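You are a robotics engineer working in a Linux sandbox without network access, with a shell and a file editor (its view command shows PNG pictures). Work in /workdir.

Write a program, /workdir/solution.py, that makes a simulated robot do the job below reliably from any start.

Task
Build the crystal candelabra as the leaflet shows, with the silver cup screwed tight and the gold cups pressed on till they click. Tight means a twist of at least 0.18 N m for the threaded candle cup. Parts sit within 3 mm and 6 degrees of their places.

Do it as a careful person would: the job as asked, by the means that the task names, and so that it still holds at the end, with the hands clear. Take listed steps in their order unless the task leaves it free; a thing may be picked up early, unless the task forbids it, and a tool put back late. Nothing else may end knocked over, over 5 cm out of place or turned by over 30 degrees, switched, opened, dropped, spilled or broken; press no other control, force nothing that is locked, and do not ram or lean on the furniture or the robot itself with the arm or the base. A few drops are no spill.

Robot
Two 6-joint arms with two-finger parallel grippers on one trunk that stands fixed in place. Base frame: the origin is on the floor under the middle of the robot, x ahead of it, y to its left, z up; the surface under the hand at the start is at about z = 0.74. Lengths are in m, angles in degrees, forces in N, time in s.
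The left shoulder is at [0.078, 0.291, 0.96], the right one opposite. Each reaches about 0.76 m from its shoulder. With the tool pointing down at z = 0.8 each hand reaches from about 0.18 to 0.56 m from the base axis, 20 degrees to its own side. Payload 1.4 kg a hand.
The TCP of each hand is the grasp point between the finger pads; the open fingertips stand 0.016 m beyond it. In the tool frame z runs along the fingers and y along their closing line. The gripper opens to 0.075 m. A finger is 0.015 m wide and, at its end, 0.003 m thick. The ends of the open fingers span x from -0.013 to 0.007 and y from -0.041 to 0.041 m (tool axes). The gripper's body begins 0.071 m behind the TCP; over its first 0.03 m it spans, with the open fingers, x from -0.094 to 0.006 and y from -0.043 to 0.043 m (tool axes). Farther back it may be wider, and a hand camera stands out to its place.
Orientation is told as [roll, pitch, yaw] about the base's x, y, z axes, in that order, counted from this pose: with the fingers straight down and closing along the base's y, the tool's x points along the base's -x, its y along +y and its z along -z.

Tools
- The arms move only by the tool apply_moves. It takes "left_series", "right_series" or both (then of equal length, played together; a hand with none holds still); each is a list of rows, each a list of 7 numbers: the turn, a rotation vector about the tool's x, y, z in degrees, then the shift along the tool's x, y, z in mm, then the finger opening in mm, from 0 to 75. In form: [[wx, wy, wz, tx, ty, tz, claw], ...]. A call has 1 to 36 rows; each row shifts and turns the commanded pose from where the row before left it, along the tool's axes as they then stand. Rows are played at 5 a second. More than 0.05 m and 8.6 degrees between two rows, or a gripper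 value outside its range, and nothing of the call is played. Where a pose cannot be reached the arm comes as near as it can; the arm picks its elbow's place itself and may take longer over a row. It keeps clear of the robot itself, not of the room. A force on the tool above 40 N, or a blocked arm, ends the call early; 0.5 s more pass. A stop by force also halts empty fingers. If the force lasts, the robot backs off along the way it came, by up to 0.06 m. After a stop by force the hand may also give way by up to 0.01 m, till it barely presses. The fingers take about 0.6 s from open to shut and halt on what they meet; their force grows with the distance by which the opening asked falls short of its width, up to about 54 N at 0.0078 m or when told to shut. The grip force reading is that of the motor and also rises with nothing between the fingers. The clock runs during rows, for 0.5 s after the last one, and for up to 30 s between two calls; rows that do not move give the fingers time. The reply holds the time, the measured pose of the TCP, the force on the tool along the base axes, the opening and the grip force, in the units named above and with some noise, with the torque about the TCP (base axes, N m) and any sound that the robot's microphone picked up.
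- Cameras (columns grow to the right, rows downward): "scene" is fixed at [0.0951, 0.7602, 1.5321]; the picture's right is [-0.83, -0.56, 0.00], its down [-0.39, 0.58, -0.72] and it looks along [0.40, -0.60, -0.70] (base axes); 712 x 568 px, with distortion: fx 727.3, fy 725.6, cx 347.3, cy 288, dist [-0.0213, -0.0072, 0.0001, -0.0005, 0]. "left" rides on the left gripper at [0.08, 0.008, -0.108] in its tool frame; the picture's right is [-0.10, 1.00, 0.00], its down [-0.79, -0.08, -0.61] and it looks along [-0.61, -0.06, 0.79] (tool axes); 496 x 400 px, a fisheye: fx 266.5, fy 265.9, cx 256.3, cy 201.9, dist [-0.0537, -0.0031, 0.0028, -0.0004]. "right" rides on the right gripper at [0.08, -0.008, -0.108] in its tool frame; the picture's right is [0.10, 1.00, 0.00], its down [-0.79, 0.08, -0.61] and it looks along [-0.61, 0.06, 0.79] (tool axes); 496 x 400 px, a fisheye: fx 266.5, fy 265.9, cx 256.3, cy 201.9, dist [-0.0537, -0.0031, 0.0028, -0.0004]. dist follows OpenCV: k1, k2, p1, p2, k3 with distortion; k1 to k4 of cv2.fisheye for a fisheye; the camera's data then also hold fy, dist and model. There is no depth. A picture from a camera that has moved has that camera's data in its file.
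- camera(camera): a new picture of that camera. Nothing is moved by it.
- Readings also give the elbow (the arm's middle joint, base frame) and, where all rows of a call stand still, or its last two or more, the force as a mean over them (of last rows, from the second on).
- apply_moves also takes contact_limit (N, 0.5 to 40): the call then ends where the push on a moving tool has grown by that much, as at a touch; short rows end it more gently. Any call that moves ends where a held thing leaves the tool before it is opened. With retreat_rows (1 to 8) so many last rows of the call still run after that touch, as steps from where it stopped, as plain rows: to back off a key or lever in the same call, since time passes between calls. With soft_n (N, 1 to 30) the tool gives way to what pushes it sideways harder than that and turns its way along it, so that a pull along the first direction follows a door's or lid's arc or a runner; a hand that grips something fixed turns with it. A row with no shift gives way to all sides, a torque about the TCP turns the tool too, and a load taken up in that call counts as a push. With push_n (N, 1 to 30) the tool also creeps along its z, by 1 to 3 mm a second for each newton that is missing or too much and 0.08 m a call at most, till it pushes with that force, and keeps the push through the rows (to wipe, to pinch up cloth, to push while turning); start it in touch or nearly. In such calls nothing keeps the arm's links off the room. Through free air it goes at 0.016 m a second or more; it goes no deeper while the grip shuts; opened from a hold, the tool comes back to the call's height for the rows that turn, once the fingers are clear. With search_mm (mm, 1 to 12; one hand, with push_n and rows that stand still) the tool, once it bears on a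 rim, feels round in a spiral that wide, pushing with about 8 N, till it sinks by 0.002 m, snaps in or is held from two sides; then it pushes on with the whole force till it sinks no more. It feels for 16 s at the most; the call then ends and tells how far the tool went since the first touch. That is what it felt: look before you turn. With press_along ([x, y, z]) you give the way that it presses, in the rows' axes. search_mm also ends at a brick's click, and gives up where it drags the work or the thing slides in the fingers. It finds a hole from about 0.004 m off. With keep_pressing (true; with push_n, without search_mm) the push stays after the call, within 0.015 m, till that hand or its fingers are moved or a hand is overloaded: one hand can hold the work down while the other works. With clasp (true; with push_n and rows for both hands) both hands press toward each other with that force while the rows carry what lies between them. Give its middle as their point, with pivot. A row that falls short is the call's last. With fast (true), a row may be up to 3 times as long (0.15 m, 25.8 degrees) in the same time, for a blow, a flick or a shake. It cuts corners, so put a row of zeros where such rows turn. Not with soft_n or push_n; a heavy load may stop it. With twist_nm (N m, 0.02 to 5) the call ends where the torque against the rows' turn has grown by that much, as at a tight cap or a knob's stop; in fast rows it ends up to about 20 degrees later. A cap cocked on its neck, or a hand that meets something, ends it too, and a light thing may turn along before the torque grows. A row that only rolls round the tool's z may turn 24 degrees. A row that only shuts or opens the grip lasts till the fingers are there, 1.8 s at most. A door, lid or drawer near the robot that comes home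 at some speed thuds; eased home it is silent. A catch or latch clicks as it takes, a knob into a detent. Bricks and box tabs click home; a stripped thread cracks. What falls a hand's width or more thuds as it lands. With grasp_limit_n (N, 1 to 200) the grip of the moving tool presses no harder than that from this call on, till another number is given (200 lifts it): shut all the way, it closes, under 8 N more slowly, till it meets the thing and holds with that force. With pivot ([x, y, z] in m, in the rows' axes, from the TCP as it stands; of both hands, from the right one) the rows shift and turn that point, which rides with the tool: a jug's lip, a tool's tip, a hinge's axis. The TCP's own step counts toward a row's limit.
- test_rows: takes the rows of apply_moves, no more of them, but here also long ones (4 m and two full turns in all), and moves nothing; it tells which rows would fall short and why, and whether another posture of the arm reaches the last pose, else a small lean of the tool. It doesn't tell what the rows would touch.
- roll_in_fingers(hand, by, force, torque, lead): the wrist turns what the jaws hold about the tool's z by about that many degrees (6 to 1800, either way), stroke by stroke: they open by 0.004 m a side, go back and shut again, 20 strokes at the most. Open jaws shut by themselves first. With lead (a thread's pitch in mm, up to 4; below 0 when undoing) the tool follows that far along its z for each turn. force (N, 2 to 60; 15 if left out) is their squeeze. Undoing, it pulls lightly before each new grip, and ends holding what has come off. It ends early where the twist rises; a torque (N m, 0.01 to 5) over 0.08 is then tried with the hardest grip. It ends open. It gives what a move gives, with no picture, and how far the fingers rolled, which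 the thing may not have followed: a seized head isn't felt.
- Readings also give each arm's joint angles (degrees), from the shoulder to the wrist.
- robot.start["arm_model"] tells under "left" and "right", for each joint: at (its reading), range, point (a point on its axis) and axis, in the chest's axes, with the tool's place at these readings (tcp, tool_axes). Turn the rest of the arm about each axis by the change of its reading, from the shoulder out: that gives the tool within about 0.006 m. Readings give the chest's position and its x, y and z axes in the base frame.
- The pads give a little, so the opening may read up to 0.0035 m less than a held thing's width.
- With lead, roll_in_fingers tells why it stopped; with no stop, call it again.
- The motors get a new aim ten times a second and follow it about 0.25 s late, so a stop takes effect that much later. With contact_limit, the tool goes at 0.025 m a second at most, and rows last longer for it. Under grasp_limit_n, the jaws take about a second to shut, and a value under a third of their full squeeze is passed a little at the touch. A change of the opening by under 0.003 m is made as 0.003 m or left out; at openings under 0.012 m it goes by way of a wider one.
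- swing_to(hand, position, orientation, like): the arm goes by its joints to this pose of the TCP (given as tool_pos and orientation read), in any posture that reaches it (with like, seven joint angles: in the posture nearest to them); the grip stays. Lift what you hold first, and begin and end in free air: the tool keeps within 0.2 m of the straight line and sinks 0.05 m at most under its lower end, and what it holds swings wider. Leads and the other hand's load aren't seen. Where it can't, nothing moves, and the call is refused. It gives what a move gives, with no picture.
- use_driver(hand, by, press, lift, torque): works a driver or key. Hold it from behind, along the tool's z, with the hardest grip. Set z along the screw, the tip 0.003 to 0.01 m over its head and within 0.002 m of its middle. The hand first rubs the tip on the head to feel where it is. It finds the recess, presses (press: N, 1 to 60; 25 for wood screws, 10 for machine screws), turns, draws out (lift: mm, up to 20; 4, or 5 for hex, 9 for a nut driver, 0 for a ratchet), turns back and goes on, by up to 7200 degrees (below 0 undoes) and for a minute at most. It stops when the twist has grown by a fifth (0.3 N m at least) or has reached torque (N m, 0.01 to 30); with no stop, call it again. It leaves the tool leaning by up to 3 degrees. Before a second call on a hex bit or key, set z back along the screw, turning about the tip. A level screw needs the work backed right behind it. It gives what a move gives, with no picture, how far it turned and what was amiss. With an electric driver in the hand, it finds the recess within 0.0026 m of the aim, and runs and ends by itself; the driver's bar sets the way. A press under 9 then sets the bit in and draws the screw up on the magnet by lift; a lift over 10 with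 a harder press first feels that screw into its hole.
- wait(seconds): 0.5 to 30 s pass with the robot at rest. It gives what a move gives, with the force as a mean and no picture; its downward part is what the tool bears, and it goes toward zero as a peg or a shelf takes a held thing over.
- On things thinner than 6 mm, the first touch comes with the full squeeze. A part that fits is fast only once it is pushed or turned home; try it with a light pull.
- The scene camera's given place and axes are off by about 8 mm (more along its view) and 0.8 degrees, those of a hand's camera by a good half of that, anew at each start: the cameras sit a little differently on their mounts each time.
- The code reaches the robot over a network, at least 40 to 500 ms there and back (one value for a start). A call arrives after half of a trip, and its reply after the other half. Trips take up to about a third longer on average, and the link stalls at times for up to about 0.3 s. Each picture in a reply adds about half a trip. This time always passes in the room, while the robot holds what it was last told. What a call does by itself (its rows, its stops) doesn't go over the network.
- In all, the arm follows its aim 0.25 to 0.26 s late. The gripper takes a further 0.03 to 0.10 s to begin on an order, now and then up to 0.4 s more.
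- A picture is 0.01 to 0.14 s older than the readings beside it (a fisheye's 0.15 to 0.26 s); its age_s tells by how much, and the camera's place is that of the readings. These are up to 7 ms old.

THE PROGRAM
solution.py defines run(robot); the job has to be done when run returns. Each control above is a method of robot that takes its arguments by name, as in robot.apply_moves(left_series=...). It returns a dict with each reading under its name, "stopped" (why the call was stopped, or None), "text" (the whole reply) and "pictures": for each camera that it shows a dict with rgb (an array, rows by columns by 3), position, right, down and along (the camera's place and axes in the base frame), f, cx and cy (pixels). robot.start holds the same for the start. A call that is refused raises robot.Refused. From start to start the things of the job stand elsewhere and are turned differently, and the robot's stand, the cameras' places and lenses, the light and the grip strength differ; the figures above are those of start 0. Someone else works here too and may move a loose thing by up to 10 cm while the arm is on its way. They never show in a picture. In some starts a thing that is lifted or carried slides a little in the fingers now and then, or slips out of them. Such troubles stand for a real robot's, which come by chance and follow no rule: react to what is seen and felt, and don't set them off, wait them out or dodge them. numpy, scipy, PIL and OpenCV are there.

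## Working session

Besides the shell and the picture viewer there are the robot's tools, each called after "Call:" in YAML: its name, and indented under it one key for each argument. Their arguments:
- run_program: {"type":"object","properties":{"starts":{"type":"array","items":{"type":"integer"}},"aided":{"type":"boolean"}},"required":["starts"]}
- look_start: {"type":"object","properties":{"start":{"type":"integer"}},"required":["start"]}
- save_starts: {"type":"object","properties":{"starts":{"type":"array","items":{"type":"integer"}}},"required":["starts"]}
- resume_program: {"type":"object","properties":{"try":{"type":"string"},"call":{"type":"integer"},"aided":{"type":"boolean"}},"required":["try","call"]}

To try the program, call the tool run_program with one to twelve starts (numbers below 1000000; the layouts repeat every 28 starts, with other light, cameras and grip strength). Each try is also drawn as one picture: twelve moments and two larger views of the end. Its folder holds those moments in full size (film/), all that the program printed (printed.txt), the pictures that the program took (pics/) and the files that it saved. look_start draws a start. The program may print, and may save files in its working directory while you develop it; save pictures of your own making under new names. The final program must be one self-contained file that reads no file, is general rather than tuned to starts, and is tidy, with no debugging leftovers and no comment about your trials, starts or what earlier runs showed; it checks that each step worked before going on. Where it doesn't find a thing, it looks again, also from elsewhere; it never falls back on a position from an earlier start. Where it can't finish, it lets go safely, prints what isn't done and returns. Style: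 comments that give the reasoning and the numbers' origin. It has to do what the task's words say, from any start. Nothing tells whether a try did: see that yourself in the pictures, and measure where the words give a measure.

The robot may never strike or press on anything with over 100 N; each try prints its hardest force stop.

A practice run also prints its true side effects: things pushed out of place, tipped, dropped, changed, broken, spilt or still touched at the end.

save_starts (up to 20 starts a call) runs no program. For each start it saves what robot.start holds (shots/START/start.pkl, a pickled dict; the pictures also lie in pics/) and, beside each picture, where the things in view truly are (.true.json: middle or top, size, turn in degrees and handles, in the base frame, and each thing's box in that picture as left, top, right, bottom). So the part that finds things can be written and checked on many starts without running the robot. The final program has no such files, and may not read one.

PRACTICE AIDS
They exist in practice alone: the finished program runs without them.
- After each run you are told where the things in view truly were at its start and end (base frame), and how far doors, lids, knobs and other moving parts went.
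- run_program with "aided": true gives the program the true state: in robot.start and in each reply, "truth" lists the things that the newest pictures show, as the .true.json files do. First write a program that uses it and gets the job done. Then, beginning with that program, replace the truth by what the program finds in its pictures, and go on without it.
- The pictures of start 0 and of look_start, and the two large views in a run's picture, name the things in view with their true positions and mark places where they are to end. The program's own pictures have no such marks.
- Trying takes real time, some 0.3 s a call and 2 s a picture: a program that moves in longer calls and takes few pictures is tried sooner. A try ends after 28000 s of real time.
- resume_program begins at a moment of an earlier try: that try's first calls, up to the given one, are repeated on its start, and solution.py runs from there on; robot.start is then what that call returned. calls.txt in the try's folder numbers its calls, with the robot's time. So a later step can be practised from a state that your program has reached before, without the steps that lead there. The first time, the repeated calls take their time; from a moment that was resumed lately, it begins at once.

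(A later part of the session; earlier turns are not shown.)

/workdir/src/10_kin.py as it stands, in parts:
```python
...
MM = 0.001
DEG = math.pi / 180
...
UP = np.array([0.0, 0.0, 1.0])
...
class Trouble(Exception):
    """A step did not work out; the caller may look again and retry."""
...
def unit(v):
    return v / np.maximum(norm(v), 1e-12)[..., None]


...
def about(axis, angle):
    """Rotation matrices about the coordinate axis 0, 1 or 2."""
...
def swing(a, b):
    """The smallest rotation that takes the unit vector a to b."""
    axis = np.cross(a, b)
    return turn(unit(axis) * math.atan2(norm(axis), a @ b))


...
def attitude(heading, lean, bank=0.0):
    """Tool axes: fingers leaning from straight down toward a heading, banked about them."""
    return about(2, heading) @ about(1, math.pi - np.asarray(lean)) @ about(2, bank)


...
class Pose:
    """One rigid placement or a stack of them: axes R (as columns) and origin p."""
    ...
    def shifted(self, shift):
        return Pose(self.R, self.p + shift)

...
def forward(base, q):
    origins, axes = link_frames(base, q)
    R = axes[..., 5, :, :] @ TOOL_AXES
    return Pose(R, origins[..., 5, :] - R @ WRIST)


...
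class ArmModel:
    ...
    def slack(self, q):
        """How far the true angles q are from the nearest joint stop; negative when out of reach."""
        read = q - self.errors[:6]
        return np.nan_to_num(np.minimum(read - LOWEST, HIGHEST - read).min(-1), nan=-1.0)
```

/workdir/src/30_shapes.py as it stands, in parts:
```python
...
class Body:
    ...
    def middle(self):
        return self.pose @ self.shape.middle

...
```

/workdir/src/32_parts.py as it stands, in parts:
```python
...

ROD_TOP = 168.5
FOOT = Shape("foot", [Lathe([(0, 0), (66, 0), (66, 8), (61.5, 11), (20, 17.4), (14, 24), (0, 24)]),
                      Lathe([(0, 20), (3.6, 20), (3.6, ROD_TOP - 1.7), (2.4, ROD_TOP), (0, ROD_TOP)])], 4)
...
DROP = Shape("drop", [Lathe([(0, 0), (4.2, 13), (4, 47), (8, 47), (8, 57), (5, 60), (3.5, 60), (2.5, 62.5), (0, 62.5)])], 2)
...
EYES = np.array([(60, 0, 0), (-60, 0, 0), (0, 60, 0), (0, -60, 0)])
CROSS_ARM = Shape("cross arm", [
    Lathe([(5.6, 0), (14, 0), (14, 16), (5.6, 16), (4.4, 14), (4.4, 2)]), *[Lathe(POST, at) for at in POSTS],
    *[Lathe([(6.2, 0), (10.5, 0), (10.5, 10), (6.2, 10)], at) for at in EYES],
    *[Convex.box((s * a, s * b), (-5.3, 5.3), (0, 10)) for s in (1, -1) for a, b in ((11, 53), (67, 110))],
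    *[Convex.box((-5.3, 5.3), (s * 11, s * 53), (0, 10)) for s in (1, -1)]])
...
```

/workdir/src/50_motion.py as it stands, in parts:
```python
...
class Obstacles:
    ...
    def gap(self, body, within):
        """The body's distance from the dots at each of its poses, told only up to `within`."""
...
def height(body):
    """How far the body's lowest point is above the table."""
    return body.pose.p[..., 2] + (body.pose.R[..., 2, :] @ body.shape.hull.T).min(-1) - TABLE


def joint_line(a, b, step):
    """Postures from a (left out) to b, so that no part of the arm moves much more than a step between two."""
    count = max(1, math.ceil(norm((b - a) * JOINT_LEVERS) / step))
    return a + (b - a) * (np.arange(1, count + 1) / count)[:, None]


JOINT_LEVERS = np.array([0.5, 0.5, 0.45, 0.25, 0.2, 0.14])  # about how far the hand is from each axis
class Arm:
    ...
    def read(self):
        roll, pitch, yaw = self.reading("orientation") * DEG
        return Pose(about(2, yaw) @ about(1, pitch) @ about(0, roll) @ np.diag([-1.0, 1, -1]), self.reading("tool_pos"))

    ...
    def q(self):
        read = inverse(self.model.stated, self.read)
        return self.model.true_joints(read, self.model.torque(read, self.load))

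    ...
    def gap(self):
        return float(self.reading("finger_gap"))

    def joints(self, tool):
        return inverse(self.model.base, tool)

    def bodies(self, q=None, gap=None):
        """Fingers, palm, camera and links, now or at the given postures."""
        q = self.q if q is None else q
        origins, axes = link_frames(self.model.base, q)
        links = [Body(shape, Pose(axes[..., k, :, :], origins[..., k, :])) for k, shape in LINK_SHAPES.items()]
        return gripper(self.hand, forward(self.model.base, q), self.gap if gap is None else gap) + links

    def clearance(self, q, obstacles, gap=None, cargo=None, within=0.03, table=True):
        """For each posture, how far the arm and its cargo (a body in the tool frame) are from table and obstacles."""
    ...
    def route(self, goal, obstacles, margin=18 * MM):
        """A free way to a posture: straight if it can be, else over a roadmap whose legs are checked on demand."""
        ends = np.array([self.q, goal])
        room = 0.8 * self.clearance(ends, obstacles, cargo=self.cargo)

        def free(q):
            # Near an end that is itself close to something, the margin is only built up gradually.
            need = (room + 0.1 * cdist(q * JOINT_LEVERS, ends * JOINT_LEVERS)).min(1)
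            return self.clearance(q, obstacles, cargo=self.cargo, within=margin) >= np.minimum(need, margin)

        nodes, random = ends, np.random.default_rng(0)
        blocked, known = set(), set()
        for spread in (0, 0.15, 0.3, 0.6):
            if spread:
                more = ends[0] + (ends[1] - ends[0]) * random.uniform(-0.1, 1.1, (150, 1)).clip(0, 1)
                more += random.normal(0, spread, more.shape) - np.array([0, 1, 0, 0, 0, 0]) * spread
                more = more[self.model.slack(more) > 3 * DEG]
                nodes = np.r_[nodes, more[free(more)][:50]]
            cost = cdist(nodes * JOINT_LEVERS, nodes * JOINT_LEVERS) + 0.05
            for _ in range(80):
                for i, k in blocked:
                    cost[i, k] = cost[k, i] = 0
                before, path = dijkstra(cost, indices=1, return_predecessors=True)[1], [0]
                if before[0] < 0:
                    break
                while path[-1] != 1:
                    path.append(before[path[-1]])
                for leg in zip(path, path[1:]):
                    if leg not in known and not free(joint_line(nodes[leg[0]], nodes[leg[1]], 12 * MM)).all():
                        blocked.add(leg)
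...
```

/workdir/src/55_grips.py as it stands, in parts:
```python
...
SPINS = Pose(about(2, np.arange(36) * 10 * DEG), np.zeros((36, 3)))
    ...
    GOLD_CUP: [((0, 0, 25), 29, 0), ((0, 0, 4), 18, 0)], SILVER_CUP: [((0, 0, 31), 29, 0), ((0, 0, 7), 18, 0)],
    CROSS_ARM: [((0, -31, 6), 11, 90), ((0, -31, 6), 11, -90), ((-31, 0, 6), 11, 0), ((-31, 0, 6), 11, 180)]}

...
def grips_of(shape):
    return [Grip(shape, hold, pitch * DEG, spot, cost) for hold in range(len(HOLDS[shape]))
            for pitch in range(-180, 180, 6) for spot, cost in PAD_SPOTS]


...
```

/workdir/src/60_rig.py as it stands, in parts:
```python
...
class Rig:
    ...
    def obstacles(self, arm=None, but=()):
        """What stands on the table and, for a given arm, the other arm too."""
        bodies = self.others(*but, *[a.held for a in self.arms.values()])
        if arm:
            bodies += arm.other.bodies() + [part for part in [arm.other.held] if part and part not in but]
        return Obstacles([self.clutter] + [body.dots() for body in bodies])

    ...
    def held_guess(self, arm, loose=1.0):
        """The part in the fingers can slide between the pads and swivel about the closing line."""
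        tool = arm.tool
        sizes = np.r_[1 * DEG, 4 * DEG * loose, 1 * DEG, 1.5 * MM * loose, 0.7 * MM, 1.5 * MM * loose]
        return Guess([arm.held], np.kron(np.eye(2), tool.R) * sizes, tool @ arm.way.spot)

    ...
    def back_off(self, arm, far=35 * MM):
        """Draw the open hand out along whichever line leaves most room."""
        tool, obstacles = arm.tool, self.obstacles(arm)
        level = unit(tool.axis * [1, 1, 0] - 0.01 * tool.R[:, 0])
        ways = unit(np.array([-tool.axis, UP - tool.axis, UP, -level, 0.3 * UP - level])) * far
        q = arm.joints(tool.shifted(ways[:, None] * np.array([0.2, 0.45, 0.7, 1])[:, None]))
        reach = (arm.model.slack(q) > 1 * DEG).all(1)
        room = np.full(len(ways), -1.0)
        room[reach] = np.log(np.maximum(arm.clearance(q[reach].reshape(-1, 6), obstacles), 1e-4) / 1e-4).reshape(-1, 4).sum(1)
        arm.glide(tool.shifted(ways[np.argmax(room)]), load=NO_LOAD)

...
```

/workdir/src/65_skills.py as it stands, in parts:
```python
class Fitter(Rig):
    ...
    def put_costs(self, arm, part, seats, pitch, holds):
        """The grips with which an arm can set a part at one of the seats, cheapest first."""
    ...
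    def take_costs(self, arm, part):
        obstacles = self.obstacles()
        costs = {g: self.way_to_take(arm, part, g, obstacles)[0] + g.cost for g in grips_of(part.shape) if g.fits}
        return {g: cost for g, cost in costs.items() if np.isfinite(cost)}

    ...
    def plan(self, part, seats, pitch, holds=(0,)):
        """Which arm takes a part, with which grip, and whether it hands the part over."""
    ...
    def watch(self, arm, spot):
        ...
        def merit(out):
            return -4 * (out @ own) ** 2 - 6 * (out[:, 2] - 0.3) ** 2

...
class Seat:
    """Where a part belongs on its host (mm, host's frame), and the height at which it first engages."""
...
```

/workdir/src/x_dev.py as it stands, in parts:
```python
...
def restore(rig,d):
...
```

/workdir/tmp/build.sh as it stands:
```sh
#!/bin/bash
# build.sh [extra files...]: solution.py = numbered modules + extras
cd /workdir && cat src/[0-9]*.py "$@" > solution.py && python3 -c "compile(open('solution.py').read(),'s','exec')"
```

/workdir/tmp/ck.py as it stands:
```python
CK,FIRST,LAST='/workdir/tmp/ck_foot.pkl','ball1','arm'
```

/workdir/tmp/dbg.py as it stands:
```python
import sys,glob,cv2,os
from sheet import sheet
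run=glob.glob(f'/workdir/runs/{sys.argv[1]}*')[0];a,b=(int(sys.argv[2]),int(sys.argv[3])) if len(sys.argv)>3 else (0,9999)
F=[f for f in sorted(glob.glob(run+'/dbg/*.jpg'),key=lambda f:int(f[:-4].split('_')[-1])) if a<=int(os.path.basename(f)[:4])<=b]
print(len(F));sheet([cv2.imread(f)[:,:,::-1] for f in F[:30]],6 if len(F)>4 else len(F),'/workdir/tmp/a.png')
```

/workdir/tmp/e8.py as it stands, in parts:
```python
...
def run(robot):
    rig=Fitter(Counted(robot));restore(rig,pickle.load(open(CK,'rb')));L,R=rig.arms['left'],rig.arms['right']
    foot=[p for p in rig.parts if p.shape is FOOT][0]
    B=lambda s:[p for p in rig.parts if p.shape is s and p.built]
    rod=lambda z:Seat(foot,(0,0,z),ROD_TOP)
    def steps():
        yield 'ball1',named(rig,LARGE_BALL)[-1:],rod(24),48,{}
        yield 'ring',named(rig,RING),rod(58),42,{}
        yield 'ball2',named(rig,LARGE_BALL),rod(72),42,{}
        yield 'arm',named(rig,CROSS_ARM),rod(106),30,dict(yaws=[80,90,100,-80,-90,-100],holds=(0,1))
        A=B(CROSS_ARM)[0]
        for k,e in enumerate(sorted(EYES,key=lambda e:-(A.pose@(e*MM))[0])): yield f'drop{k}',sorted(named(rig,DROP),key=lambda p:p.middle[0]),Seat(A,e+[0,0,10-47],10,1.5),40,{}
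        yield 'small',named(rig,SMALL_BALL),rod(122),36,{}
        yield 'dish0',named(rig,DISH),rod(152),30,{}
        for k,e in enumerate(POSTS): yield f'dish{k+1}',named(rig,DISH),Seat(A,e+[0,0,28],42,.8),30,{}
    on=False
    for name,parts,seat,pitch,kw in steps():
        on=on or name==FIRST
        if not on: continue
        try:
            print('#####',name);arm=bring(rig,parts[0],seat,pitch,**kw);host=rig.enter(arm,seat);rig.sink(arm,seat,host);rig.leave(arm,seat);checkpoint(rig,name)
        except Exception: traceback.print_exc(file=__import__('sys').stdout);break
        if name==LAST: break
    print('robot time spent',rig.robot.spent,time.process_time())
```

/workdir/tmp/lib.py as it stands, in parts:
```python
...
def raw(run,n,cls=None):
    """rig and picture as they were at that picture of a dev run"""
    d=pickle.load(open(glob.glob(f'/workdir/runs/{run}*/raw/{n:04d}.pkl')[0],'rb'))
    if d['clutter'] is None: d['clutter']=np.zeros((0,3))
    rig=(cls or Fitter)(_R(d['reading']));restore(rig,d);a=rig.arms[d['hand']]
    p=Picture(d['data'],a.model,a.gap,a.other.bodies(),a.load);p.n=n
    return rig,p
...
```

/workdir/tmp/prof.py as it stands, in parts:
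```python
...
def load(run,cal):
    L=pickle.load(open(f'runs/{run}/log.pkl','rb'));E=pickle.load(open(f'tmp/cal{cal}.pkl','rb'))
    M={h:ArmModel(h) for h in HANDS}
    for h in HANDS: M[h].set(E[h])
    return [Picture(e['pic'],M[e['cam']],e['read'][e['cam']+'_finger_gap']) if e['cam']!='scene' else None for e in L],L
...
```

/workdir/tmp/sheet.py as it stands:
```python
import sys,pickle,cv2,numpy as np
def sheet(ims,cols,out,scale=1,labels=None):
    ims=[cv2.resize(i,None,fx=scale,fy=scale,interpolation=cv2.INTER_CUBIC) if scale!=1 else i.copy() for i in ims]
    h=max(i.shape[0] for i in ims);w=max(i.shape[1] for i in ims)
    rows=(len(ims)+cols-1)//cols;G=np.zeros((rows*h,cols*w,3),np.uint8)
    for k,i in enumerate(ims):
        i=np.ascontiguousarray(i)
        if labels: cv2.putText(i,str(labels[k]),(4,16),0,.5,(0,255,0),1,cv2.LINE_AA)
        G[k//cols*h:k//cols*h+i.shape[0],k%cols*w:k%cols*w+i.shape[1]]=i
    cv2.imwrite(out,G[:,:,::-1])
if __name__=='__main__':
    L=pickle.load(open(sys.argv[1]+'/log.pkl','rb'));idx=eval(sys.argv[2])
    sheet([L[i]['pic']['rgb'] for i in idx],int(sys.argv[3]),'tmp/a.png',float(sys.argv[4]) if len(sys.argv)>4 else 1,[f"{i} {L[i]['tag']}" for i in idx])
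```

View /workdir/tmp/a.png

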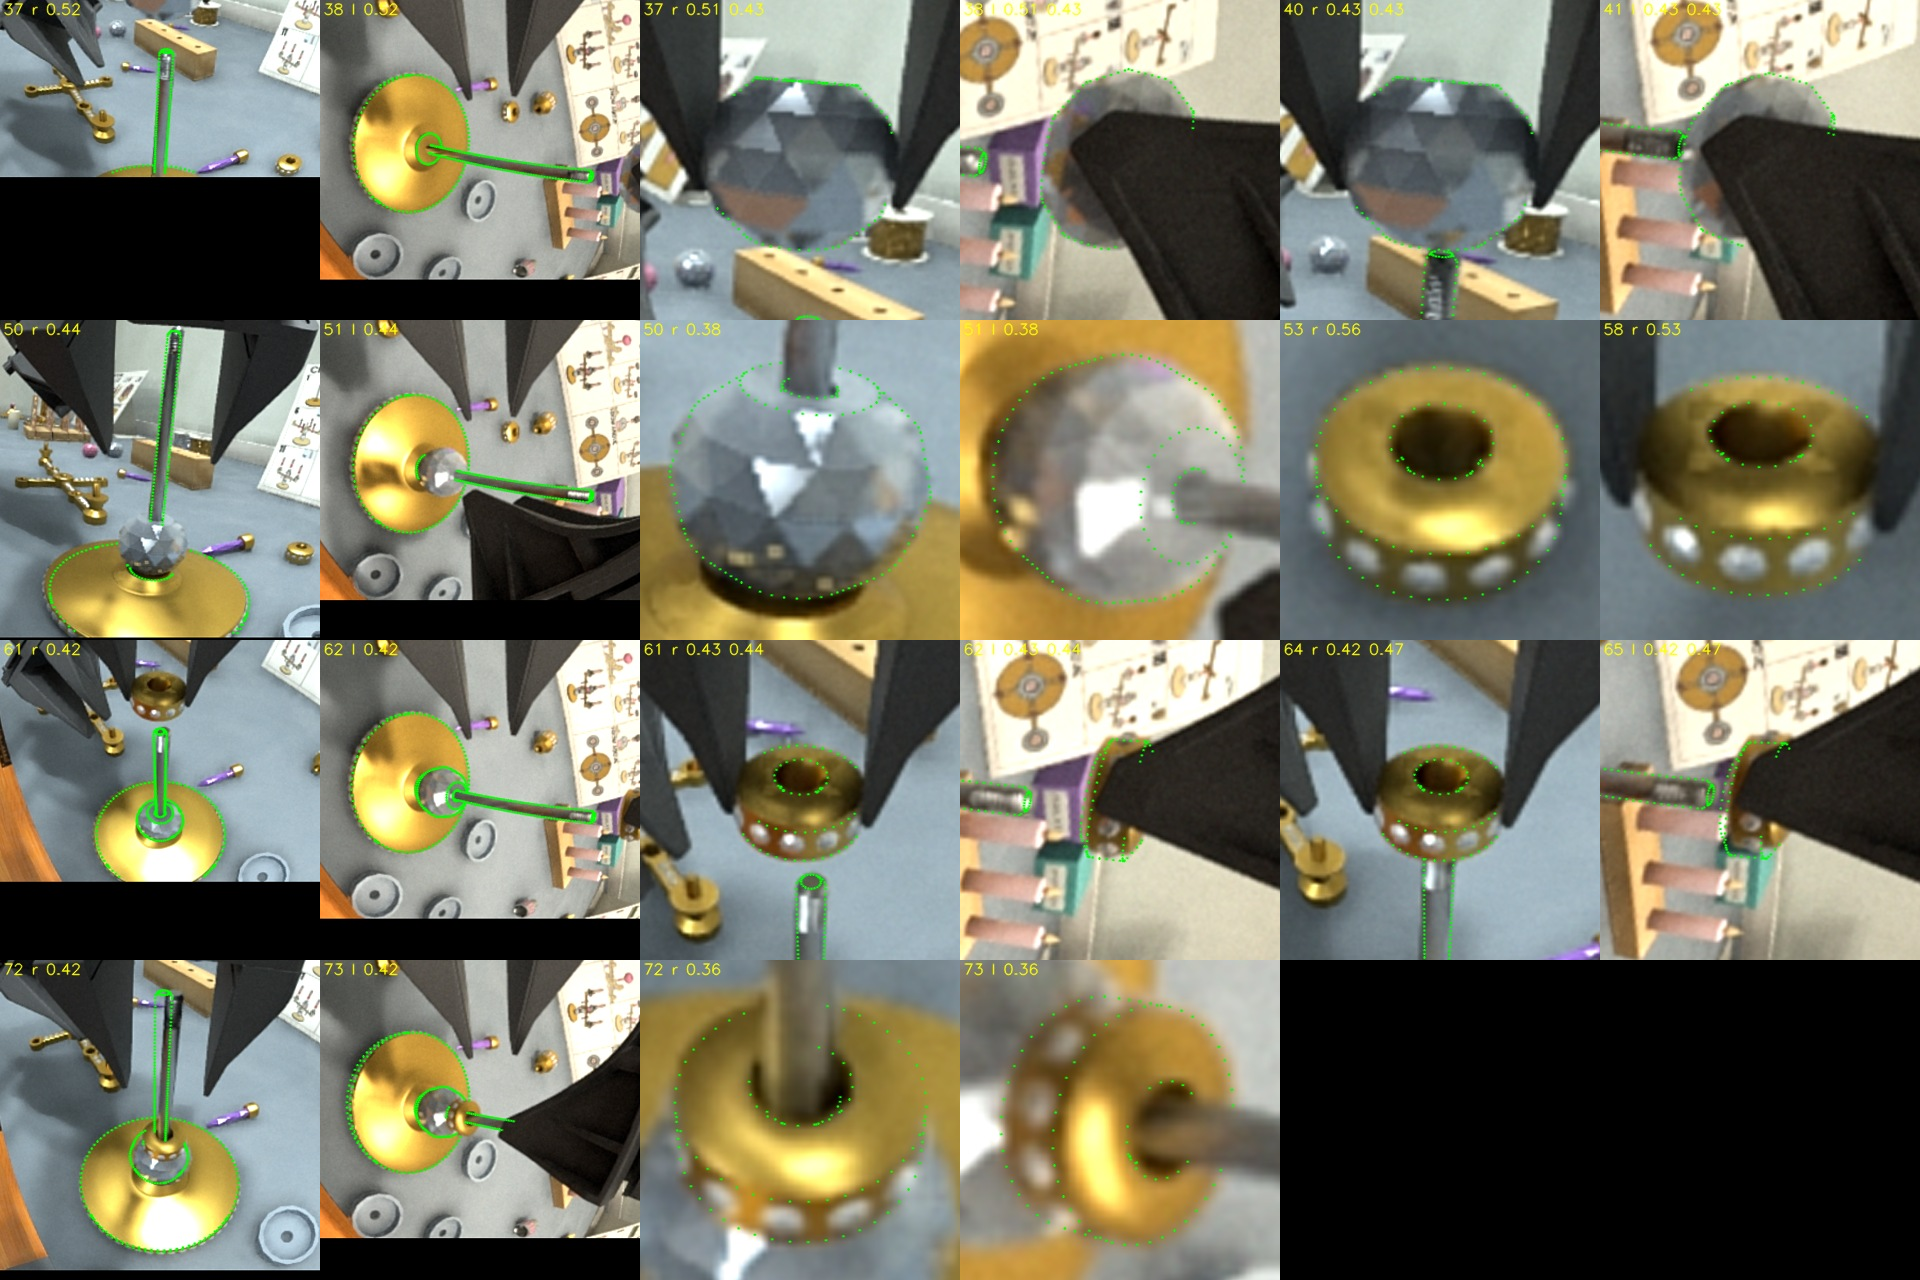

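```bash
cd /workdir && python3 - <<'EOF'
s=open('src/32_parts.py').read()
s=s.replace('(66, 8), (61.5, 11), (20, 17.4), (14, 24), (0, 24)','(66, 9.5), (61.5, 12.7), (20, 19.3), (14, 26), (0, 26)').replace('ROD_TOP = 168.5','ROD_TOP = 170')
open('src/32_parts.py','w').write(s)
s=open('src/50_motion.py').read()
s=s.replace('''        for spread in (0, 0.15, 0.3, 0.6):
            if spread:
                more = ends[0] + (ends[1] - ends[0]) * random.uniform(-0.1, 1.1, (150, 1)).clip(0, 1)
                more += random.normal(0, spread, more.shape) - np.array([0, 1, 0, 0, 0, 0]) * spread
                more = more[self.model.slack(more) > 3 * DEG]
''','''        for spread in (0, 0.15, 0.3, 0.6):
            if spread:
                more = ends[0] + (ends[1] - ends[0]) * random.uniform(-0.1, 1.1, (150, 1)).clip(0, 1)
                more += random.normal(0, spread, more.shape) - np.array([0, 1, 0, 0, 0, 0]) * spread
                # The way out of a tight place is mostly straight back or up.
                for tool in (forward(self.model.base, end) for end in ends if len(nodes) == 2):
                    out = ways_out(tool)[:, None] * np.array([0.03, 0.06, 0.11])[:, None]
                    more = np.r_[self.joints(tool.shifted(out.reshape(-1, 3))), more]
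                more = more[self.model.slack(more) > 1 * DEG]
''')
s=s.replace("nodes = np.r_[nodes, more[free(more)][:50]]","nodes = np.r_[nodes, more[free(more)][:70]]")
s=s.replace('''def joint_line(''','''def ways_out(tool):
    """Directions in which an open hand may leave what stands between its fingers."""
    level = unit(tool.axis * [1, 1, 0] - 0.01 * tool.R[:, 0])
    return unit(np.array([-tool.axis, UP - tool.axis, UP, -level, 0.3 * UP - level]))


def joint_line(''')
open('src/50_motion.py','w').write(s)
s=open('src/60_rig.py').read()
s=s.replace('''        level = unit(tool.axis * [1, 1, 0] - 0.01 * tool.R[:, 0])
        ways = unit(np.array([-tool.axis, UP - tool.axis, UP, -level, 0.3 * UP - level])) * far
''','''        ways = ways_out(tool) * far
''')
open('src/60_rig.py','w').write(s)
s=open('tmp/e8.py').read()
s=s.replace('rod(24)','rod(26)').replace('rod(58)','rod(60)').replace('rod(72)','rod(74)').replace('rod(106)','rod(108)').replace('rod(122)','rod(124)').replace('rod(152)','rod(154)')
s=s.replace("    B=lambda","    foot.pose=Pose(swing(foot.pose.axis,UP)@foot.pose.R,foot.pose.p)\n    B=lambda")
open('tmp/e8.py','w').write(s)
EOF
cat > tmp/t.py <<'EOF'
from lib import *
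d=pickle.load(open('runs/014_start0/ck_ring.pkl','rb'))
P=d['parts'];print(P[0][1][1],P[0][1][0][:,2],P[3][1][1]*1000,P[2][1][1]*1000)
P[0]=(P[0][0],(P[0][1][0],np.r_[P[3][1][1][:2],.7395]),P[0][2])
pickle.dump(d,open('tmp/ck_ring.pkl','wb'))
EOF
python3 tmp/t.py
echo "CK,FIRST,LAST='/workdir/tmp/ck_ring.pkl','ball2','drop1'" > tmp/ck.py; tmp/build.sh src/x_dev.py tmp/e8.py tmp/ck.py
```

```text
[0.36 0.03 0.74] [-0.02  0.01  1.  ] [354.93  27.97 766.57] [356.01  26.29 798.8 ]
```

Call:
resume_program:
  try: "014_start0"
  call: 73

```text
start 0: the program ran to its end; ended at 129 s after 7 calls; force stops 0; side effects: candelabra ball is still touched; picture: runs/015_start0/film.png
truly, at the start (base frame, m): candelabra foot middle [0.593, 0.098, 0.825], turned 177.0 degrees; large crystal ball middle [0.558, 0.48, 0.757], turned 179.0 degrees; spacer ring middle [0.503, -0.009, 0.747], turned 154.0 degrees; large crystal ball middle [0.494, -0.072, 0.757], turned -54.0 degrees; cross arm middle [0.375, 0.275, 0.761], turned -90.0 degrees; small crystal ball middle [0.494, 0.473, 0.755], turned 12.0 degrees; drip dish middle [0.405, -0.082, 0.746], turned 130.0 degrees; drip dish middle [0.264, -0.048, 0.746], turned -59.0 degrees; drip dish middle [0.314, -0.134, 0.746], turned -173.0 degrees; taper candle middle [0.579, -0.202, 0.798], turned -92.0 degrees; taper candle middle [0.577, -0.263, 0.798], turned -92.0 degrees; taper candle middle [0.574, -0.325, 0.798], turned -92.0 degrees; crystal drop middle [0.505, 0.294, 0.746], turned -125.0 degrees; crystal drop middle [0.456, 0.045, 0.746], turned 74.0 degrees; crystal drop middle [0.727, 0.462, 0.746], turned -122.0 degrees; crystal drop middle [0.627, 0.453, 0.746], turned 91.0 degrees
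truly, at the end (base frame, m): candelabra foot middle [0.355, 0.026, 0.825], turned 154.0 degrees; large crystal ball middle [0.559, 0.483, 0.786], turned 180.0 degrees; spacer ring middle [0.355, 0.025, 0.807], turned 169.0 degrees; large crystal ball middle [0.356, 0.026, 0.783], turned -29.0 degrees; cross arm middle [0.375, 0.275, 0.761], turned -90.0 degrees; small crystal ball middle [0.494, 0.473, 0.755], turned 12.0 degrees; drip dish middle [0.405, -0.082, 0.746], turned 130.0 degrees; drip dish middle [0.264, -0.048, 0.746], turned -59.0 degrees; drip dish middle [0.314, -0.134, 0.746], turned -173.0 degrees; taper candle middle [0.579, -0.202, 0.798], turned -92.0 degrees; taper candle middle [0.577, -0.263, 0.798], turned -92.0 degrees; crystal drop middle [0.505, 0.294, 0.746], turned -125.0 degrees; crystal drop middle [0.456, 0.045, 0.746], turned 74.0 degrees; crystal drop middle [0.727, 0.462, 0.746], turned -122.0 degrees; crystal drop middle [0.627, 0.453, 0.746], turned 91.0 degrees; threaded candle cup middle [0.441, -0.282, 0.754], turned -45.0 degrees
##### ball2
PLAN large ball 0.29 left 0 42 [0. 0. 6.] False 1.8
   fit@[75] large ball s=0.32 n=247 d=[ 0.49  0.62 -0.32] r=[0. 0. 0.]
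   lifted: lag [-2.67  0.95  0.15] jlag [ 0.14 -0.19 -0.04  0.84  0.11  0.37] tau [0.41 0.27 0.1  0.01] F [ 1.8  1.  -2.3] gap 40.8
   fit@[80] large ball s=0.48 n=213 d=[ 2.63  0.8  -1.49] r=[-1.13  6.08  0.04]
Traceback (most recent call last):
  File "solution.py", line 1669, in run
    print('#####',name);arm=bring(rig,parts[0],seat,pitch,**kw);host=rig.enter(arm,seat);rig.sink(arm,seat,host);rig.leave(arm,seat);checkpoint(rig,name)
                            ~~~~~^^^^^^^^^^^^^^^^^^^^^^^^^^^^^^
  File "solution.py", line 1646, in bring
    rig.travel(arm,arm.joints(tool));rig.watch(arm,seat.host.pose@seat.mouth)
    ~~~~~~~~~~^^^^^^^^^^^^^^^^^^^^^^
  File "solution.py", line 1209, in travel
    self.park(arm.other)
    ~~~~~~~~~^^^^^^^^^^^
  File "solution.py", line 1202, in park
    arm.follow(arm.route(rest, self.obstacles(arm)))
               ~~~~~~~~~^^^^^^^^^^^^^^^^^^^^^^^^^^^
  File "solution.py", line 1016, in route
    raise Trouble(f"no free way for the {self.hand} arm")
<run_path>.Trouble: no free way for the right arm
robot time spent 4.87822413444519 3.83863641
```

```bash
cd /workdir && cat > tmp/t.py <<'EOF'
from prof import *
r,p=raw('015',80);a=r.arms['right'];obs=r.obstacles(a)
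for b in a.bodies(a.q[None]): print(b.shape.name,obs.gap(b,.05)/MM,height(b)/MM)
side=-1;rest=a.joints(Pose(attitude(10 * DEG * side, 25 * DEG), [0.33, 0.38 * side, 1.03]));print(rest/DEG,a.clearance(rest[None],obs))
tool=a.tool;out=ways_out(tool)[:, None] * np.array([0.01,.02,0.03, 0.06, 0.11])[:, None];q=a.joints(tool.shifted(out.reshape(-1,3)))
print(a.clearance(q,obs).reshape(5,-1)/MM,a.model.slack(q).reshape(5,-1)/DEG)
print(a.clearance(joint_line(a.q,rest,.012),obs)/MM)
EOF
python3 tmp/t.py
```

```text
finger [15.05] [116.94]
finger [15.47] [118.44]
palm [24.5] [196.76]
camera [50.] [210.73]
upper arm [50.] [161.4]
forearm [50.] [329.21]
wrist [50.] [264.79]
[-18.42 -11.82  14.34  63.32   2.81  -7.25] [0.03]
[[15.47 15.47 15.47 17.28 30.  ]
 [15.29 15.39 15.63 16.2  30.  ]
 [15.11 15.04 15.1  15.   30.  ]
 [14.25 13.02 11.8  19.03 30.  ]
 [14.4  13.32 12.25 27.61 30.  ]] [[42.31 40.64 38.94 33.61 24.  ]
 [42.08 40.2  38.29 32.34 21.61]
 [41.9  39.83 37.73 31.22 19.27]
 [45.15 46.28 47.32 49.96 52.86]
 [44.52 45.01 45.41 46.07 45.46]]
[ 7.24 -0.45 -6.4  -2.78  6.26 15.25 24.21 30.   30.   30.   30.   30.   30.   30.   30.   30.   30.   30.   30.   30.   30.   30.   30.   30.   30.   30.   30.   30.
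 30.   30.   30.   30.   30.   30.   30.   30.   30.   30.   30.   30.   30.   30.   30.   30.   30.   30.   30.   30.   30.   30.   30.   30.   30.   30.   30.   30.
 30.   30.   30.   30.   30.  ]
```

```bash
cd /workdir && python3 - <<'EOF'
s=open('src/50_motion.py').read()
s=s.replace("room = 0.8 * self.clearance(ends, obstacles, cargo=self.cargo)","room = self.clearance(ends, obstacles, cargo=self.cargo)\n        room -= 0.3 * np.abs(room)")
s=s.replace("need = (room + 0.1 * cdist(q * JOINT_LEVERS, ends * JOINT_LEVERS)).min(1)","need = (room + cdist(q * JOINT_LEVERS, ends * JOINT_LEVERS) ** 2 / 1.5).min(1)")
s=s.replace('''        raise Trouble(f"no free way for the {self.hand} arm")''','''        if margin > 10 * MM:
            return self.route(goal, obstacles, 7 * MM)
        raise Trouble(f"no free way for the {self.hand} arm")''')
open('src/50_motion.py','w').write(s)
EOF
cat > tmp/t.py <<'EOF'
from prof import *
r,p=raw('015',80);a=r.arms['right'];obs=r.obstacles(a)
side=-1;rest=a.joints(Pose(attitude(10 * DEG * side, 25 * DEG), [0.33, 0.38 * side, 1.03]))
t=time.time();print(a.route(rest,obs)/DEG,time.time()-t)
EOF
python3 tmp/t.py && tmp/build.sh src/x_dev.py tmp/e8.py tmp/ck.py
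```

```text
[[ 49.06  32.74  -3.93  46.31  -1.52  -0.71]
 [ 49.28  26.94  -8.44  56.62  -1.58  -0.5 ]
 [-18.42 -11.82  14.34  63.32   2.81  -7.25]] 0.17475104331970215
```

Call:
resume_program:
  try: "014_start0"
  call: 73

```text
start 0: the program ran to its end; ended at 165 s after 28 calls; force stops 0; side effects: none; picture: runs/016_start0/film.png
truly, at the start (base frame, m): candelabra foot middle [0.593, 0.098, 0.825], turned 177.0 degrees; large crystal ball middle [0.558, 0.48, 0.757], turned 179.0 degrees; spacer ring middle [0.503, -0.009, 0.747], turned 154.0 degrees; large crystal ball middle [0.494, -0.072, 0.757], turned -54.0 degrees; cross arm middle [0.375, 0.275, 0.761], turned -90.0 degrees; small crystal ball middle [0.494, 0.473, 0.755], turned 12.0 degrees; drip dish middle [0.405, -0.082, 0.746], turned 130.0 degrees; drip dish middle [0.264, -0.048, 0.746], turned -59.0 degrees; drip dish middle [0.314, -0.134, 0.746], turned -173.0 degrees; taper candle middle [0.579, -0.202, 0.798], turned -92.0 degrees; taper candle middle [0.577, -0.263, 0.798], turned -92.0 degrees; taper candle middle [0.574, -0.325, 0.798], turned -92.0 degrees; crystal drop middle [0.505, 0.294, 0.746], turned -125.0 degrees; crystal drop middle [0.456, 0.045, 0.746], turned 74.0 degrees; crystal drop middle [0.727, 0.462, 0.746], turned -122.0 degrees; crystal drop middle [0.627, 0.453, 0.746], turned 91.0 degrees
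truly, at the end (base frame, m): candelabra foot middle [0.355, 0.026, 0.825], turned 154.0 degrees; large crystal ball middle [0.355, 0.026, 0.831], turned 130.0 degrees; spacer ring middle [0.355, 0.026, 0.807], turned 170.0 degrees; large crystal ball middle [0.356, 0.026, 0.783], turned -29.0 degrees; cross arm middle [0.375, 0.275, 0.761], turned -90.0 degrees; small crystal ball middle [0.494, 0.473, 0.755], turned 12.0 degrees; drip dish middle [0.405, -0.082, 0.746], turned 130.0 degrees; drip dish middle [0.264, -0.048, 0.746], turned -59.0 degrees; drip dish middle [0.314, -0.134, 0.746], turned -173.0 degrees; taper candle middle [0.579, -0.202, 0.798], turned -92.0 degrees; taper candle middle [0.577, -0.263, 0.798], turned -92.0 degrees; taper candle middle [0.574, -0.325, 0.798], turned -92.0 degrees; crystal drop middle [0.505, 0.294, 0.746], turned -125.0 degrees; crystal drop middle [0.456, 0.045, 0.746], turned 74.0 degrees; crystal drop middle [0.727, 0.462, 0.746], turned -122.0 degrees; crystal drop middle [0.627, 0.453, 0.746], turned 91.0 degrees
##### ball2
PLAN large ball 0.29 left 0 42 [0. 0. 6.] False 1.7
   fit@[75] large ball s=0.32 n=248 d=[ 0.35  0.99 -0.32] r=[0. 0. 0.]
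   lifted: lag [-2.05  1.39  0.67] jlag [ 0.17 -0.25  0.1   0.43  0.13  0.13] tau [0.41 0.27 0.1  0.01] F [-1.3 -0.8 -2.9] gap 40.8
   fit@[80] large ball s=0.50 n=212 d=[ 2.79  0.85 -1.03] r=[-0.81  6.25  0.02]
   fit@[84, 85] foot s=0.53 n=1501 d=[ 0.77 -0.05 -0.54] r=[0. 0. 0.]
   fit@[84, 85] large ball s=0.36 n=347 d=[-1.62  1.76  1.94] r=[-1.03 -1.04  0.03]; foot s=0.58 n=240 d=[-0.44 -0.29  0.04] r=[0. 0. 0.]
   fit@[87, 88] large ball s=0.33 n=317 d=[0.11 0.1  0.17] r=[-1.28 -1.34  0.02]; foot s=0.67 n=238 d=[-0.63 -0.53  0.1 ] r=[0. 0. 0.]
   entering [-1.84  0.47 -2.67] [ 1.5   0.06 -0.37]
   entering [-1.18  0.21 -7.42] [ 0.89  0.31 -0.93]
   room for 88 of 89
   sunk [-0.12 -0.19  0.69] [-1.96  1.68 -2.48]
   fit@[100, 101] foot s=0.40 n=1587 d=[ 1.09 -0.29 -0.04] r=[0. 0. 0.]
   fit@[100, 101] large ball s=0.40 n=391 d=[-0.72 -0.85 -0.01] r=[0.28 1.24 0.  ]
   SEATED large ball [-1.16  0.67 -0.14] 1.3
== checkpoint ball2 at call 101 t=163.6
##### arm
Traceback (most recent call last):
  File "solution.py", line 1672, in run
    print('#####',name);arm=bring(rig,parts[0],seat,pitch,**kw);host=rig.enter(arm,seat);rig.sink(arm,seat,host);rig.leave(arm,seat);checkpoint(rig,name)
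                            ~~~~~^^^^^^^^^^^^^^^^^^^^^^^^^^^^^^
  File "solution.py", line 1643, in bring
    t=time.process_time();cost,arm,grip,puts=rig.plan(part,tops,pitch*DEG,holds)
                                             ~~~~~~~~^^^^^^^^^^^^^^^^^^^^^^^^^^^
  File "solution.py", line 1397, in plan
    raise Trouble(f"no hand can bring the {part} to its place")
<run_path>.Trouble: no hand can bring the cross arm to its place
robot time spent 25.159566164016724 6.367251145
```

```bash
cd /workdir && sed -i 's/CROSS_ARM: \[((0, -31, 6), 11, 90), ((0, -31, 6), 11, -90), ((-31, 0, 6), 11, 0), ((-31, 0, 6), 11, 180)\]/CROSS_ARM: [((0, -32, 8), 11, 90), ((0, -32, 8), 11, -90), ((-32, 0, 8), 11, 0), ((-32, 0, 8), 11, 180)]/' src/55_grips.py && cd tmp && sed -i 's/6 if len(F)>4 else len(F)/min(len(F),5)/' dbg.py && python3 dbg.py 016 75 88
```

```text
8
```

View /workdir/tmp/a.png

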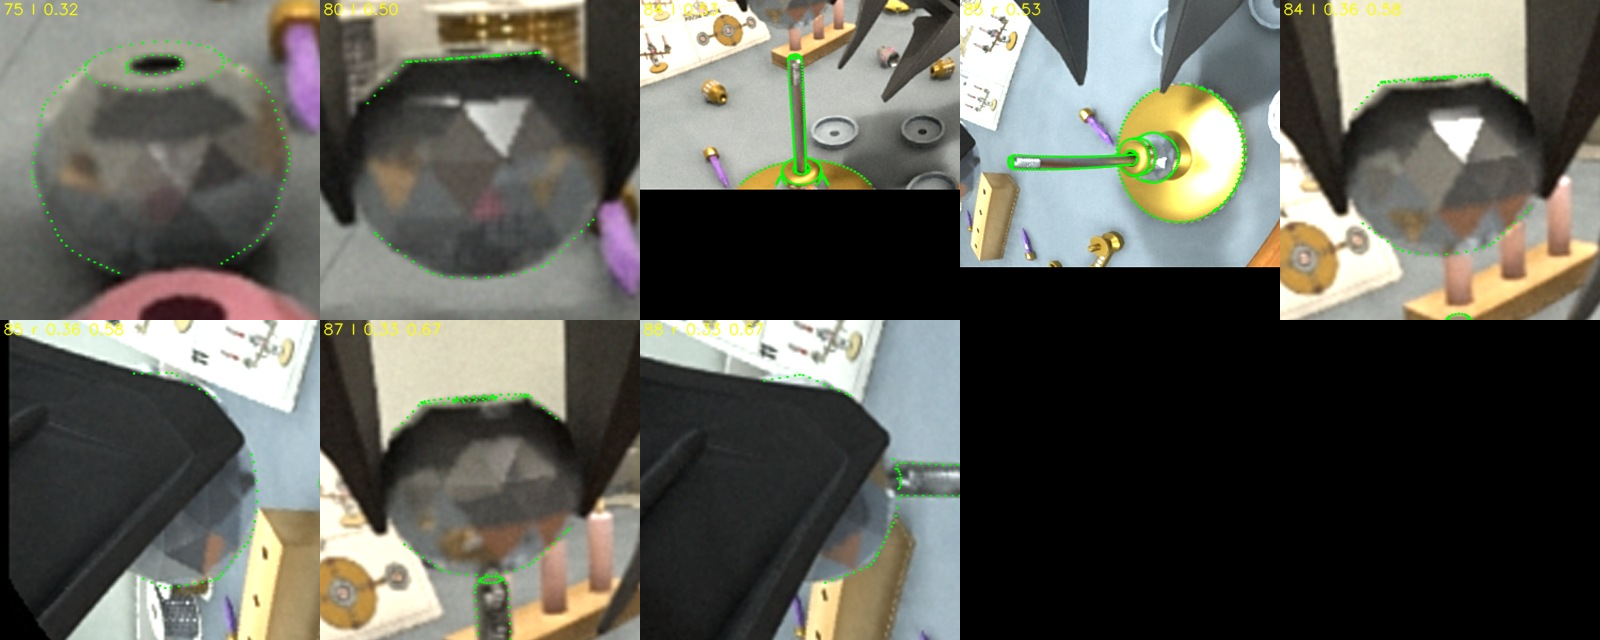

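```bash
cd /workdir && python3 - <<'EOF'
s=open('src/60_rig.py').read()
s=s.replace("sizes = np.r_[1 * DEG, 4 * DEG * loose, 1 * DEG,","sizes = np.r_[1 * DEG, 2 * DEG * loose, 1 * DEG,")
open('src/60_rig.py','w').write(s)
s=open('src/65_skills.py').read()
s=s.replace("return -4 * (out @ own) ** 2 - 6 * (out[:, 2] - 0.3) ** 2","return -4 * (out @ own + 0.35) ** 2 - 6 * (out[:, 2] - 0.35) ** 2")
open('src/65_skills.py','w').write(s)
s=open('tmp/e8.py').read()
s=s.replace('rod(26),48','rod(26),30').replace('rod(60),42','rod(60),30').replace('rod(74),42','rod(74),30').replace('rod(124),36','rod(124),30')
open('tmp/e8.py','w').write(s)
EOF
cat > tmp/t.py <<'EOF'
from prof import *
r,p=raw('016',101);restore(r,pickle.load(open('runs/016_start0/ck_ball2.pkl','rb')))
A=[p for p in r.parts if p.shape is CROSS_ARM][0];foot=r.parts[0];seat=Seat(foot,(0,0,108),ROD_TOP)
yaws=[80,90,100,-80,-90,-100];spins=Pose(about(2,np.array(yaws)*DEG),np.zeros((len(yaws),3)))
tops=Pose(np.eye(3),seat.host.pose@seat.mouth-UP*min(seat.depth,12*MM))@spins
c,a,g,pu=r.plan(A,tops,30*DEG,(0,1));print(c,a.hand,g.hold,g.pitch/DEG,g.spot,bool(pu))
EOF
python3 tmp/t.py && echo "CK,FIRST,LAST='/workdir/runs/016_start0/ck_ball2.pkl','arm','drop2'" > tmp/ck.py && tmp/build.sh src/x_dev.py tmp/e8.py tmp/ck.py
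```

```text
1.5609748165158106 left 1 29.999999999999996 [0.   0.   0.01] False
```

Call:
resume_program:
  try: "016_start0"
  call: 101

```text
start 0: the program ran to its end; ended at 208 s after 25 calls; force stops 0; side effects: none; picture: runs/017_start0/film.png
truly, at the start (base frame, m): candelabra foot middle [0.593, 0.098, 0.825], turned 177.0 degrees; large crystal ball middle [0.558, 0.48, 0.757], turned 179.0 degrees; spacer ring middle [0.503, -0.009, 0.747], turned 154.0 degrees; large crystal ball middle [0.494, -0.072, 0.757], turned -54.0 degrees; cross arm middle [0.375, 0.275, 0.761], turned -90.0 degrees; small crystal ball middle [0.494, 0.473, 0.755], turned 12.0 degrees; drip dish middle [0.405, -0.082, 0.746], turned 130.0 degrees; drip dish middle [0.264, -0.048, 0.746], turned -59.0 degrees; drip dish middle [0.314, -0.134, 0.746], turned -173.0 degrees; taper candle middle [0.579, -0.202, 0.798], turned -92.0 degrees; taper candle middle [0.577, -0.263, 0.798], turned -92.0 degrees; taper candle middle [0.574, -0.325, 0.798], turned -92.0 degrees; crystal drop middle [0.505, 0.294, 0.746], turned -125.0 degrees; crystal drop middle [0.456, 0.045, 0.746], turned 74.0 degrees; crystal drop middle [0.727, 0.462, 0.746], turned -122.0 degrees; crystal drop middle [0.627, 0.453, 0.746], turned 91.0 degrees
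truly, at the end (base frame, m): candelabra foot middle [0.355, 0.026, 0.825], turned 154.0 degrees; large crystal ball middle [0.355, 0.026, 0.831], turned 130.0 degrees; spacer ring middle [0.355, 0.026, 0.807], turned 170.0 degrees; large crystal ball middle [0.356, 0.026, 0.783], turned -29.0 degrees; cross arm middle [0.355, 0.026, 0.869], turned -100.0 degrees; small crystal ball middle [0.494, 0.473, 0.755], turned 12.0 degrees; drip dish middle [0.405, -0.082, 0.746], turned 130.0 degrees; drip dish middle [0.264, -0.048, 0.746], turned -59.0 degrees; drip dish middle [0.314, -0.134, 0.746], turned -173.0 degrees; taper candle middle [0.579, -0.202, 0.798], turned -92.0 degrees; taper candle middle [0.577, -0.263, 0.798], turned -92.0 degrees; taper candle middle [0.574, -0.325, 0.798], turned -92.0 degrees; crystal drop middle [0.505, 0.294, 0.746], turned -125.0 degrees; crystal drop middle [0.456, 0.045, 0.746], turned 74.0 degrees; crystal drop middle [0.727, 0.462, 0.746], turned -122.0 degrees; crystal drop middle [0.627, 0.453, 0.746], turned 91.0 degrees
##### arm
PLAN cross arm 1.56 left 1 30 [ 3.   0.  11.5] False 2.5
   fit@[103] cross arm s=0.53 n=2355 d=[ 0.36 -0.42 -0.32] r=[ 0.    0.   -0.09]
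   lifted: lag [-2.88  1.49 -0.53] jlag [ 0.21 -0.13  0.09  0.67 -0.14  0.45] tau [ 0.92  0.65  0.16 -0.  ] F [ 1.4 -0.4 -2.8] gap 10.9
   fit@[108] cross arm s=0.50 n=2649 d=[ 0.7   0.59 -0.2 ] r=[-0.06  0.23  0.1 ]
   fit@[111, 112] foot s=0.41 n=1015 d=[-0.3   0.6  -0.31] r=[0. 0. 0.]
   fit@[111, 112] cross arm s=0.44 n=3825 d=[-0.09  0.59  0.73] r=[-1.56  0.69  0.  ]; foot s=0.65 n=155 d=[ 0.18 -0.01 -0.03] r=[0. 0. 0.]
   fit@[114, 115] cross arm s=0.45 n=3797 d=[-0.08 -0.08 -0.21] r=[ 0.09  0.05 -0.04]; foot s=0.62 n=119 d=[0.01 1.17 0.03] r=[0. 0. 0.]
   entering [-0.6   0.25 -1.52] [ 0.49 -0.26 -1.52]
   entering [ 0.66  0.33 -7.29] [-0.74 -0.31 -2.34]
   room for 42 of 55
   sunk [ 0.51 -0.3  12.98] [ 0.05  1.66 -3.41]
   fit@[125, 126] foot s=0.42 n=1131 d=[ 0.33 -0.08 -0.26] r=[0. 0. 0.]
   fit@[125, 126] cross arm s=0.51 n=3258 d=[ 0.73  0.3  -0.41] r=[ 0.06  0.29 -0.08]
   SEATED cross arm [ 0.29  0.27 -1.05] 0.3
== checkpoint arm at call 126 t=207.4
##### drop0
Traceback (most recent call last):
  File "solution.py", line 1672, in run
    print('#####',name);arm=bring(rig,parts[0],seat,pitch,**kw);host=rig.enter(arm,seat);rig.sink(arm,seat,host);rig.leave(arm,seat);checkpoint(rig,name)
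                            ~~~~~^^^^^^^^^^^^^^^^^^^^^^^^^^^^^^
  File "solution.py", line 1643, in bring
    t=time.process_time();cost,arm,grip,puts=rig.plan(part,tops,pitch*DEG,holds)
                                             ~~~~~~~~^^^^^^^^^^^^^^^^^^^^^^^^^^^
  File "solution.py", line 1397, in plan
    raise Trouble(f"no hand can bring the {part} to its place")
<run_path>.Trouble: no hand can bring the drop to its place
robot time spent 21.88760733604431 9.228091203
```

```bash
cd /workdir && cat > tmp/t.py <<'EOF'
from prof import *
r,p=raw('017',126);restore(r,pickle.load(open('runs/017_start0/ck_arm.pkl','rb')))
A=[p for p in r.parts if p.shape is CROSS_ARM][0];foot=r.parts[0]
D=sorted([p for p in r.parts if p.shape is DROP],key=lambda p:p.middle[0])
f=lambda g:f'{g.hold}/{round(g.pitch/DEG)}/{round(g.spot[2]*1000)}'
print('fits',' '.join(f(g) for g in grips_of(DROP) if g.fits and g.spot[2]>.009 and g.spot[2]<.011))
for d in D:
  print(d.middle,d.pose.axis,(d.pose@np.array([[0,0,.0525],[0,0,.027]]))[:,2]*1000-740)
  for a in r.arms.values():
    t=r.take_costs(a,d);print('  take',a.hand,len(t),' '.join(f'{f(g)}:{t[g]:.1f}' for g in sorted(t,key=t.get)[:10]))
for e in EYES:
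  seat=Seat(A,e+[0,0,-37],10);tops=Pose(np.eye(3),seat.host.pose@seat.mouth-UP*min(seat.depth,12*MM))@SPINS
  for a in r.arms.values():
    t=r.put_costs(a,D[0],tops,40*DEG,(0,));print('  put',(A.pose@(e*MM))[:2],a.hand,len(t),' '.join(f'{f(g)}:{c:.1f}' for c,g in t[:6]))
EOF
time python3 tmp/t.py
```

```text
fits 0/-180/10 0/-174/10 0/-168/10 0/-162/10 0/-156/10 0/-150/10 0/-144/10 0/-138/10 0/-132/10 0/-126/10 0/-120/10 0/-114/10 0/-108/10 0/-102/10 0/-96/10 0/-90/10 0/-84/10 0/-78/10 0/-72/10 0/-66/10 0/-60/10 0/-54/10 0/-48/10 0/-42/10 0/-36/10 0/-30/10 0/-24/10 0/-18/10 0/-12/10 0/-6/10 0/0/10 0/6/10 0/12/10 0/18/10 0/24/10 0/30/10 0/36/10 0/42/10 0/48/10 0/54/10 0/60/10 0/66/10 0/72/10 0/78/10 0/84/10 0/90/10 0/96/10 0/102/10 0/108/10 0/114/10 0/120/10 0/126/10 0/132/10 0/138/10 0/144/10 0/150/10 0/156/10 0/162/10 0/168/10 0/174/10 1/-180/10 1/-174/10 1/-168/10 1/-162/10 1/-156/10 1/-150/10 1/-144/10 1/-138/10 1/-132/10 1/-126/10 1/-120/10 1/-114/10 1/-108/10 1/-102/10 1/-96/10 1/-90/10 1/-84/10 1/-78/10 1/-72/10 1/-66/10 1/-60/10 1/-54/10 1/-48/10 1/-42/10 1/-36/10 1/78/10 1/84/10 1/90/10 1/96/10 1/102/10 1/108/10 1/114/10 1/120/10 1/126/10 1/132/10 1/138/10 1/144/10 1/150/10 1/156/10 1/162/10 1/168/10 1/174/10
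[0.45 0.05 0.74] [ 0.96 -0.26  0.1 ] [7.19 4.52]
  take left 0 
  take right 0 
[0.51 0.29 0.74] [-0.82  0.57  0.1 ] [6.06 3.39]
  take left 0 
  take right 0 
[0.63 0.45 0.74] [ 0.99 -0.    0.1 ] [5.61 2.95]
  take left 0 
  take right 0 
[0.73 0.46 0.74] [-0.84  0.53  0.1 ] [6.08 3.42]
  take left 0 
  take right 0 
  put [ 0.34 -0.03] left 81 0/42/1:0.0 0/36/1:0.0 0/48/1:0.1 0/30/1:0.1 0/42/6:0.1 0/36/6:0.1
  put [ 0.34 -0.03] right 81 0/42/1:0.0 0/36/1:0.0 0/48/1:0.1 0/30/1:0.1 0/42/6:0.1 0/36/6:0.1
  put [0.37 0.09] left 81 0/42/1:0.0 0/36/1:0.0 0/48/1:0.1 0/30/1:0.1 0/42/6:0.1 0/36/6:0.1
  put [0.37 0.09] right 77 0/42/1:0.0 0/36/1:0.0 0/48/1:0.1 0/30/1:0.1 0/42/6:0.1 0/36/6:0.1
  put [0.41 0.02] left 79 0/42/1:0.0 0/36/1:0.0 0/48/1:0.1 0/30/1:0.1 0/42/6:0.1 0/36/6:0.1
  put [0.41 0.02] right 81 0/42/1:0.0 0/36/1:0.0 0/48/1:0.1 0/30/1:0.1 0/42/6:0.1 0/36/6:0.1
  put [0.3  0.04] left 77 0/42/1:0.0 0/36/1:0.0 0/48/1:0.1 0/30/1:0.1 0/42/6:0.1 0/36/6:0.1
  put [0.3  0.04] right 77 0/42/1:0.0 0/36/1:0.0 0/48/1:0.1 0/30/1:0.1 0/42/6:0.1 0/36/6:0.1
real	0m5.405s
user	0m5.451s
sys	0m0.050s
```

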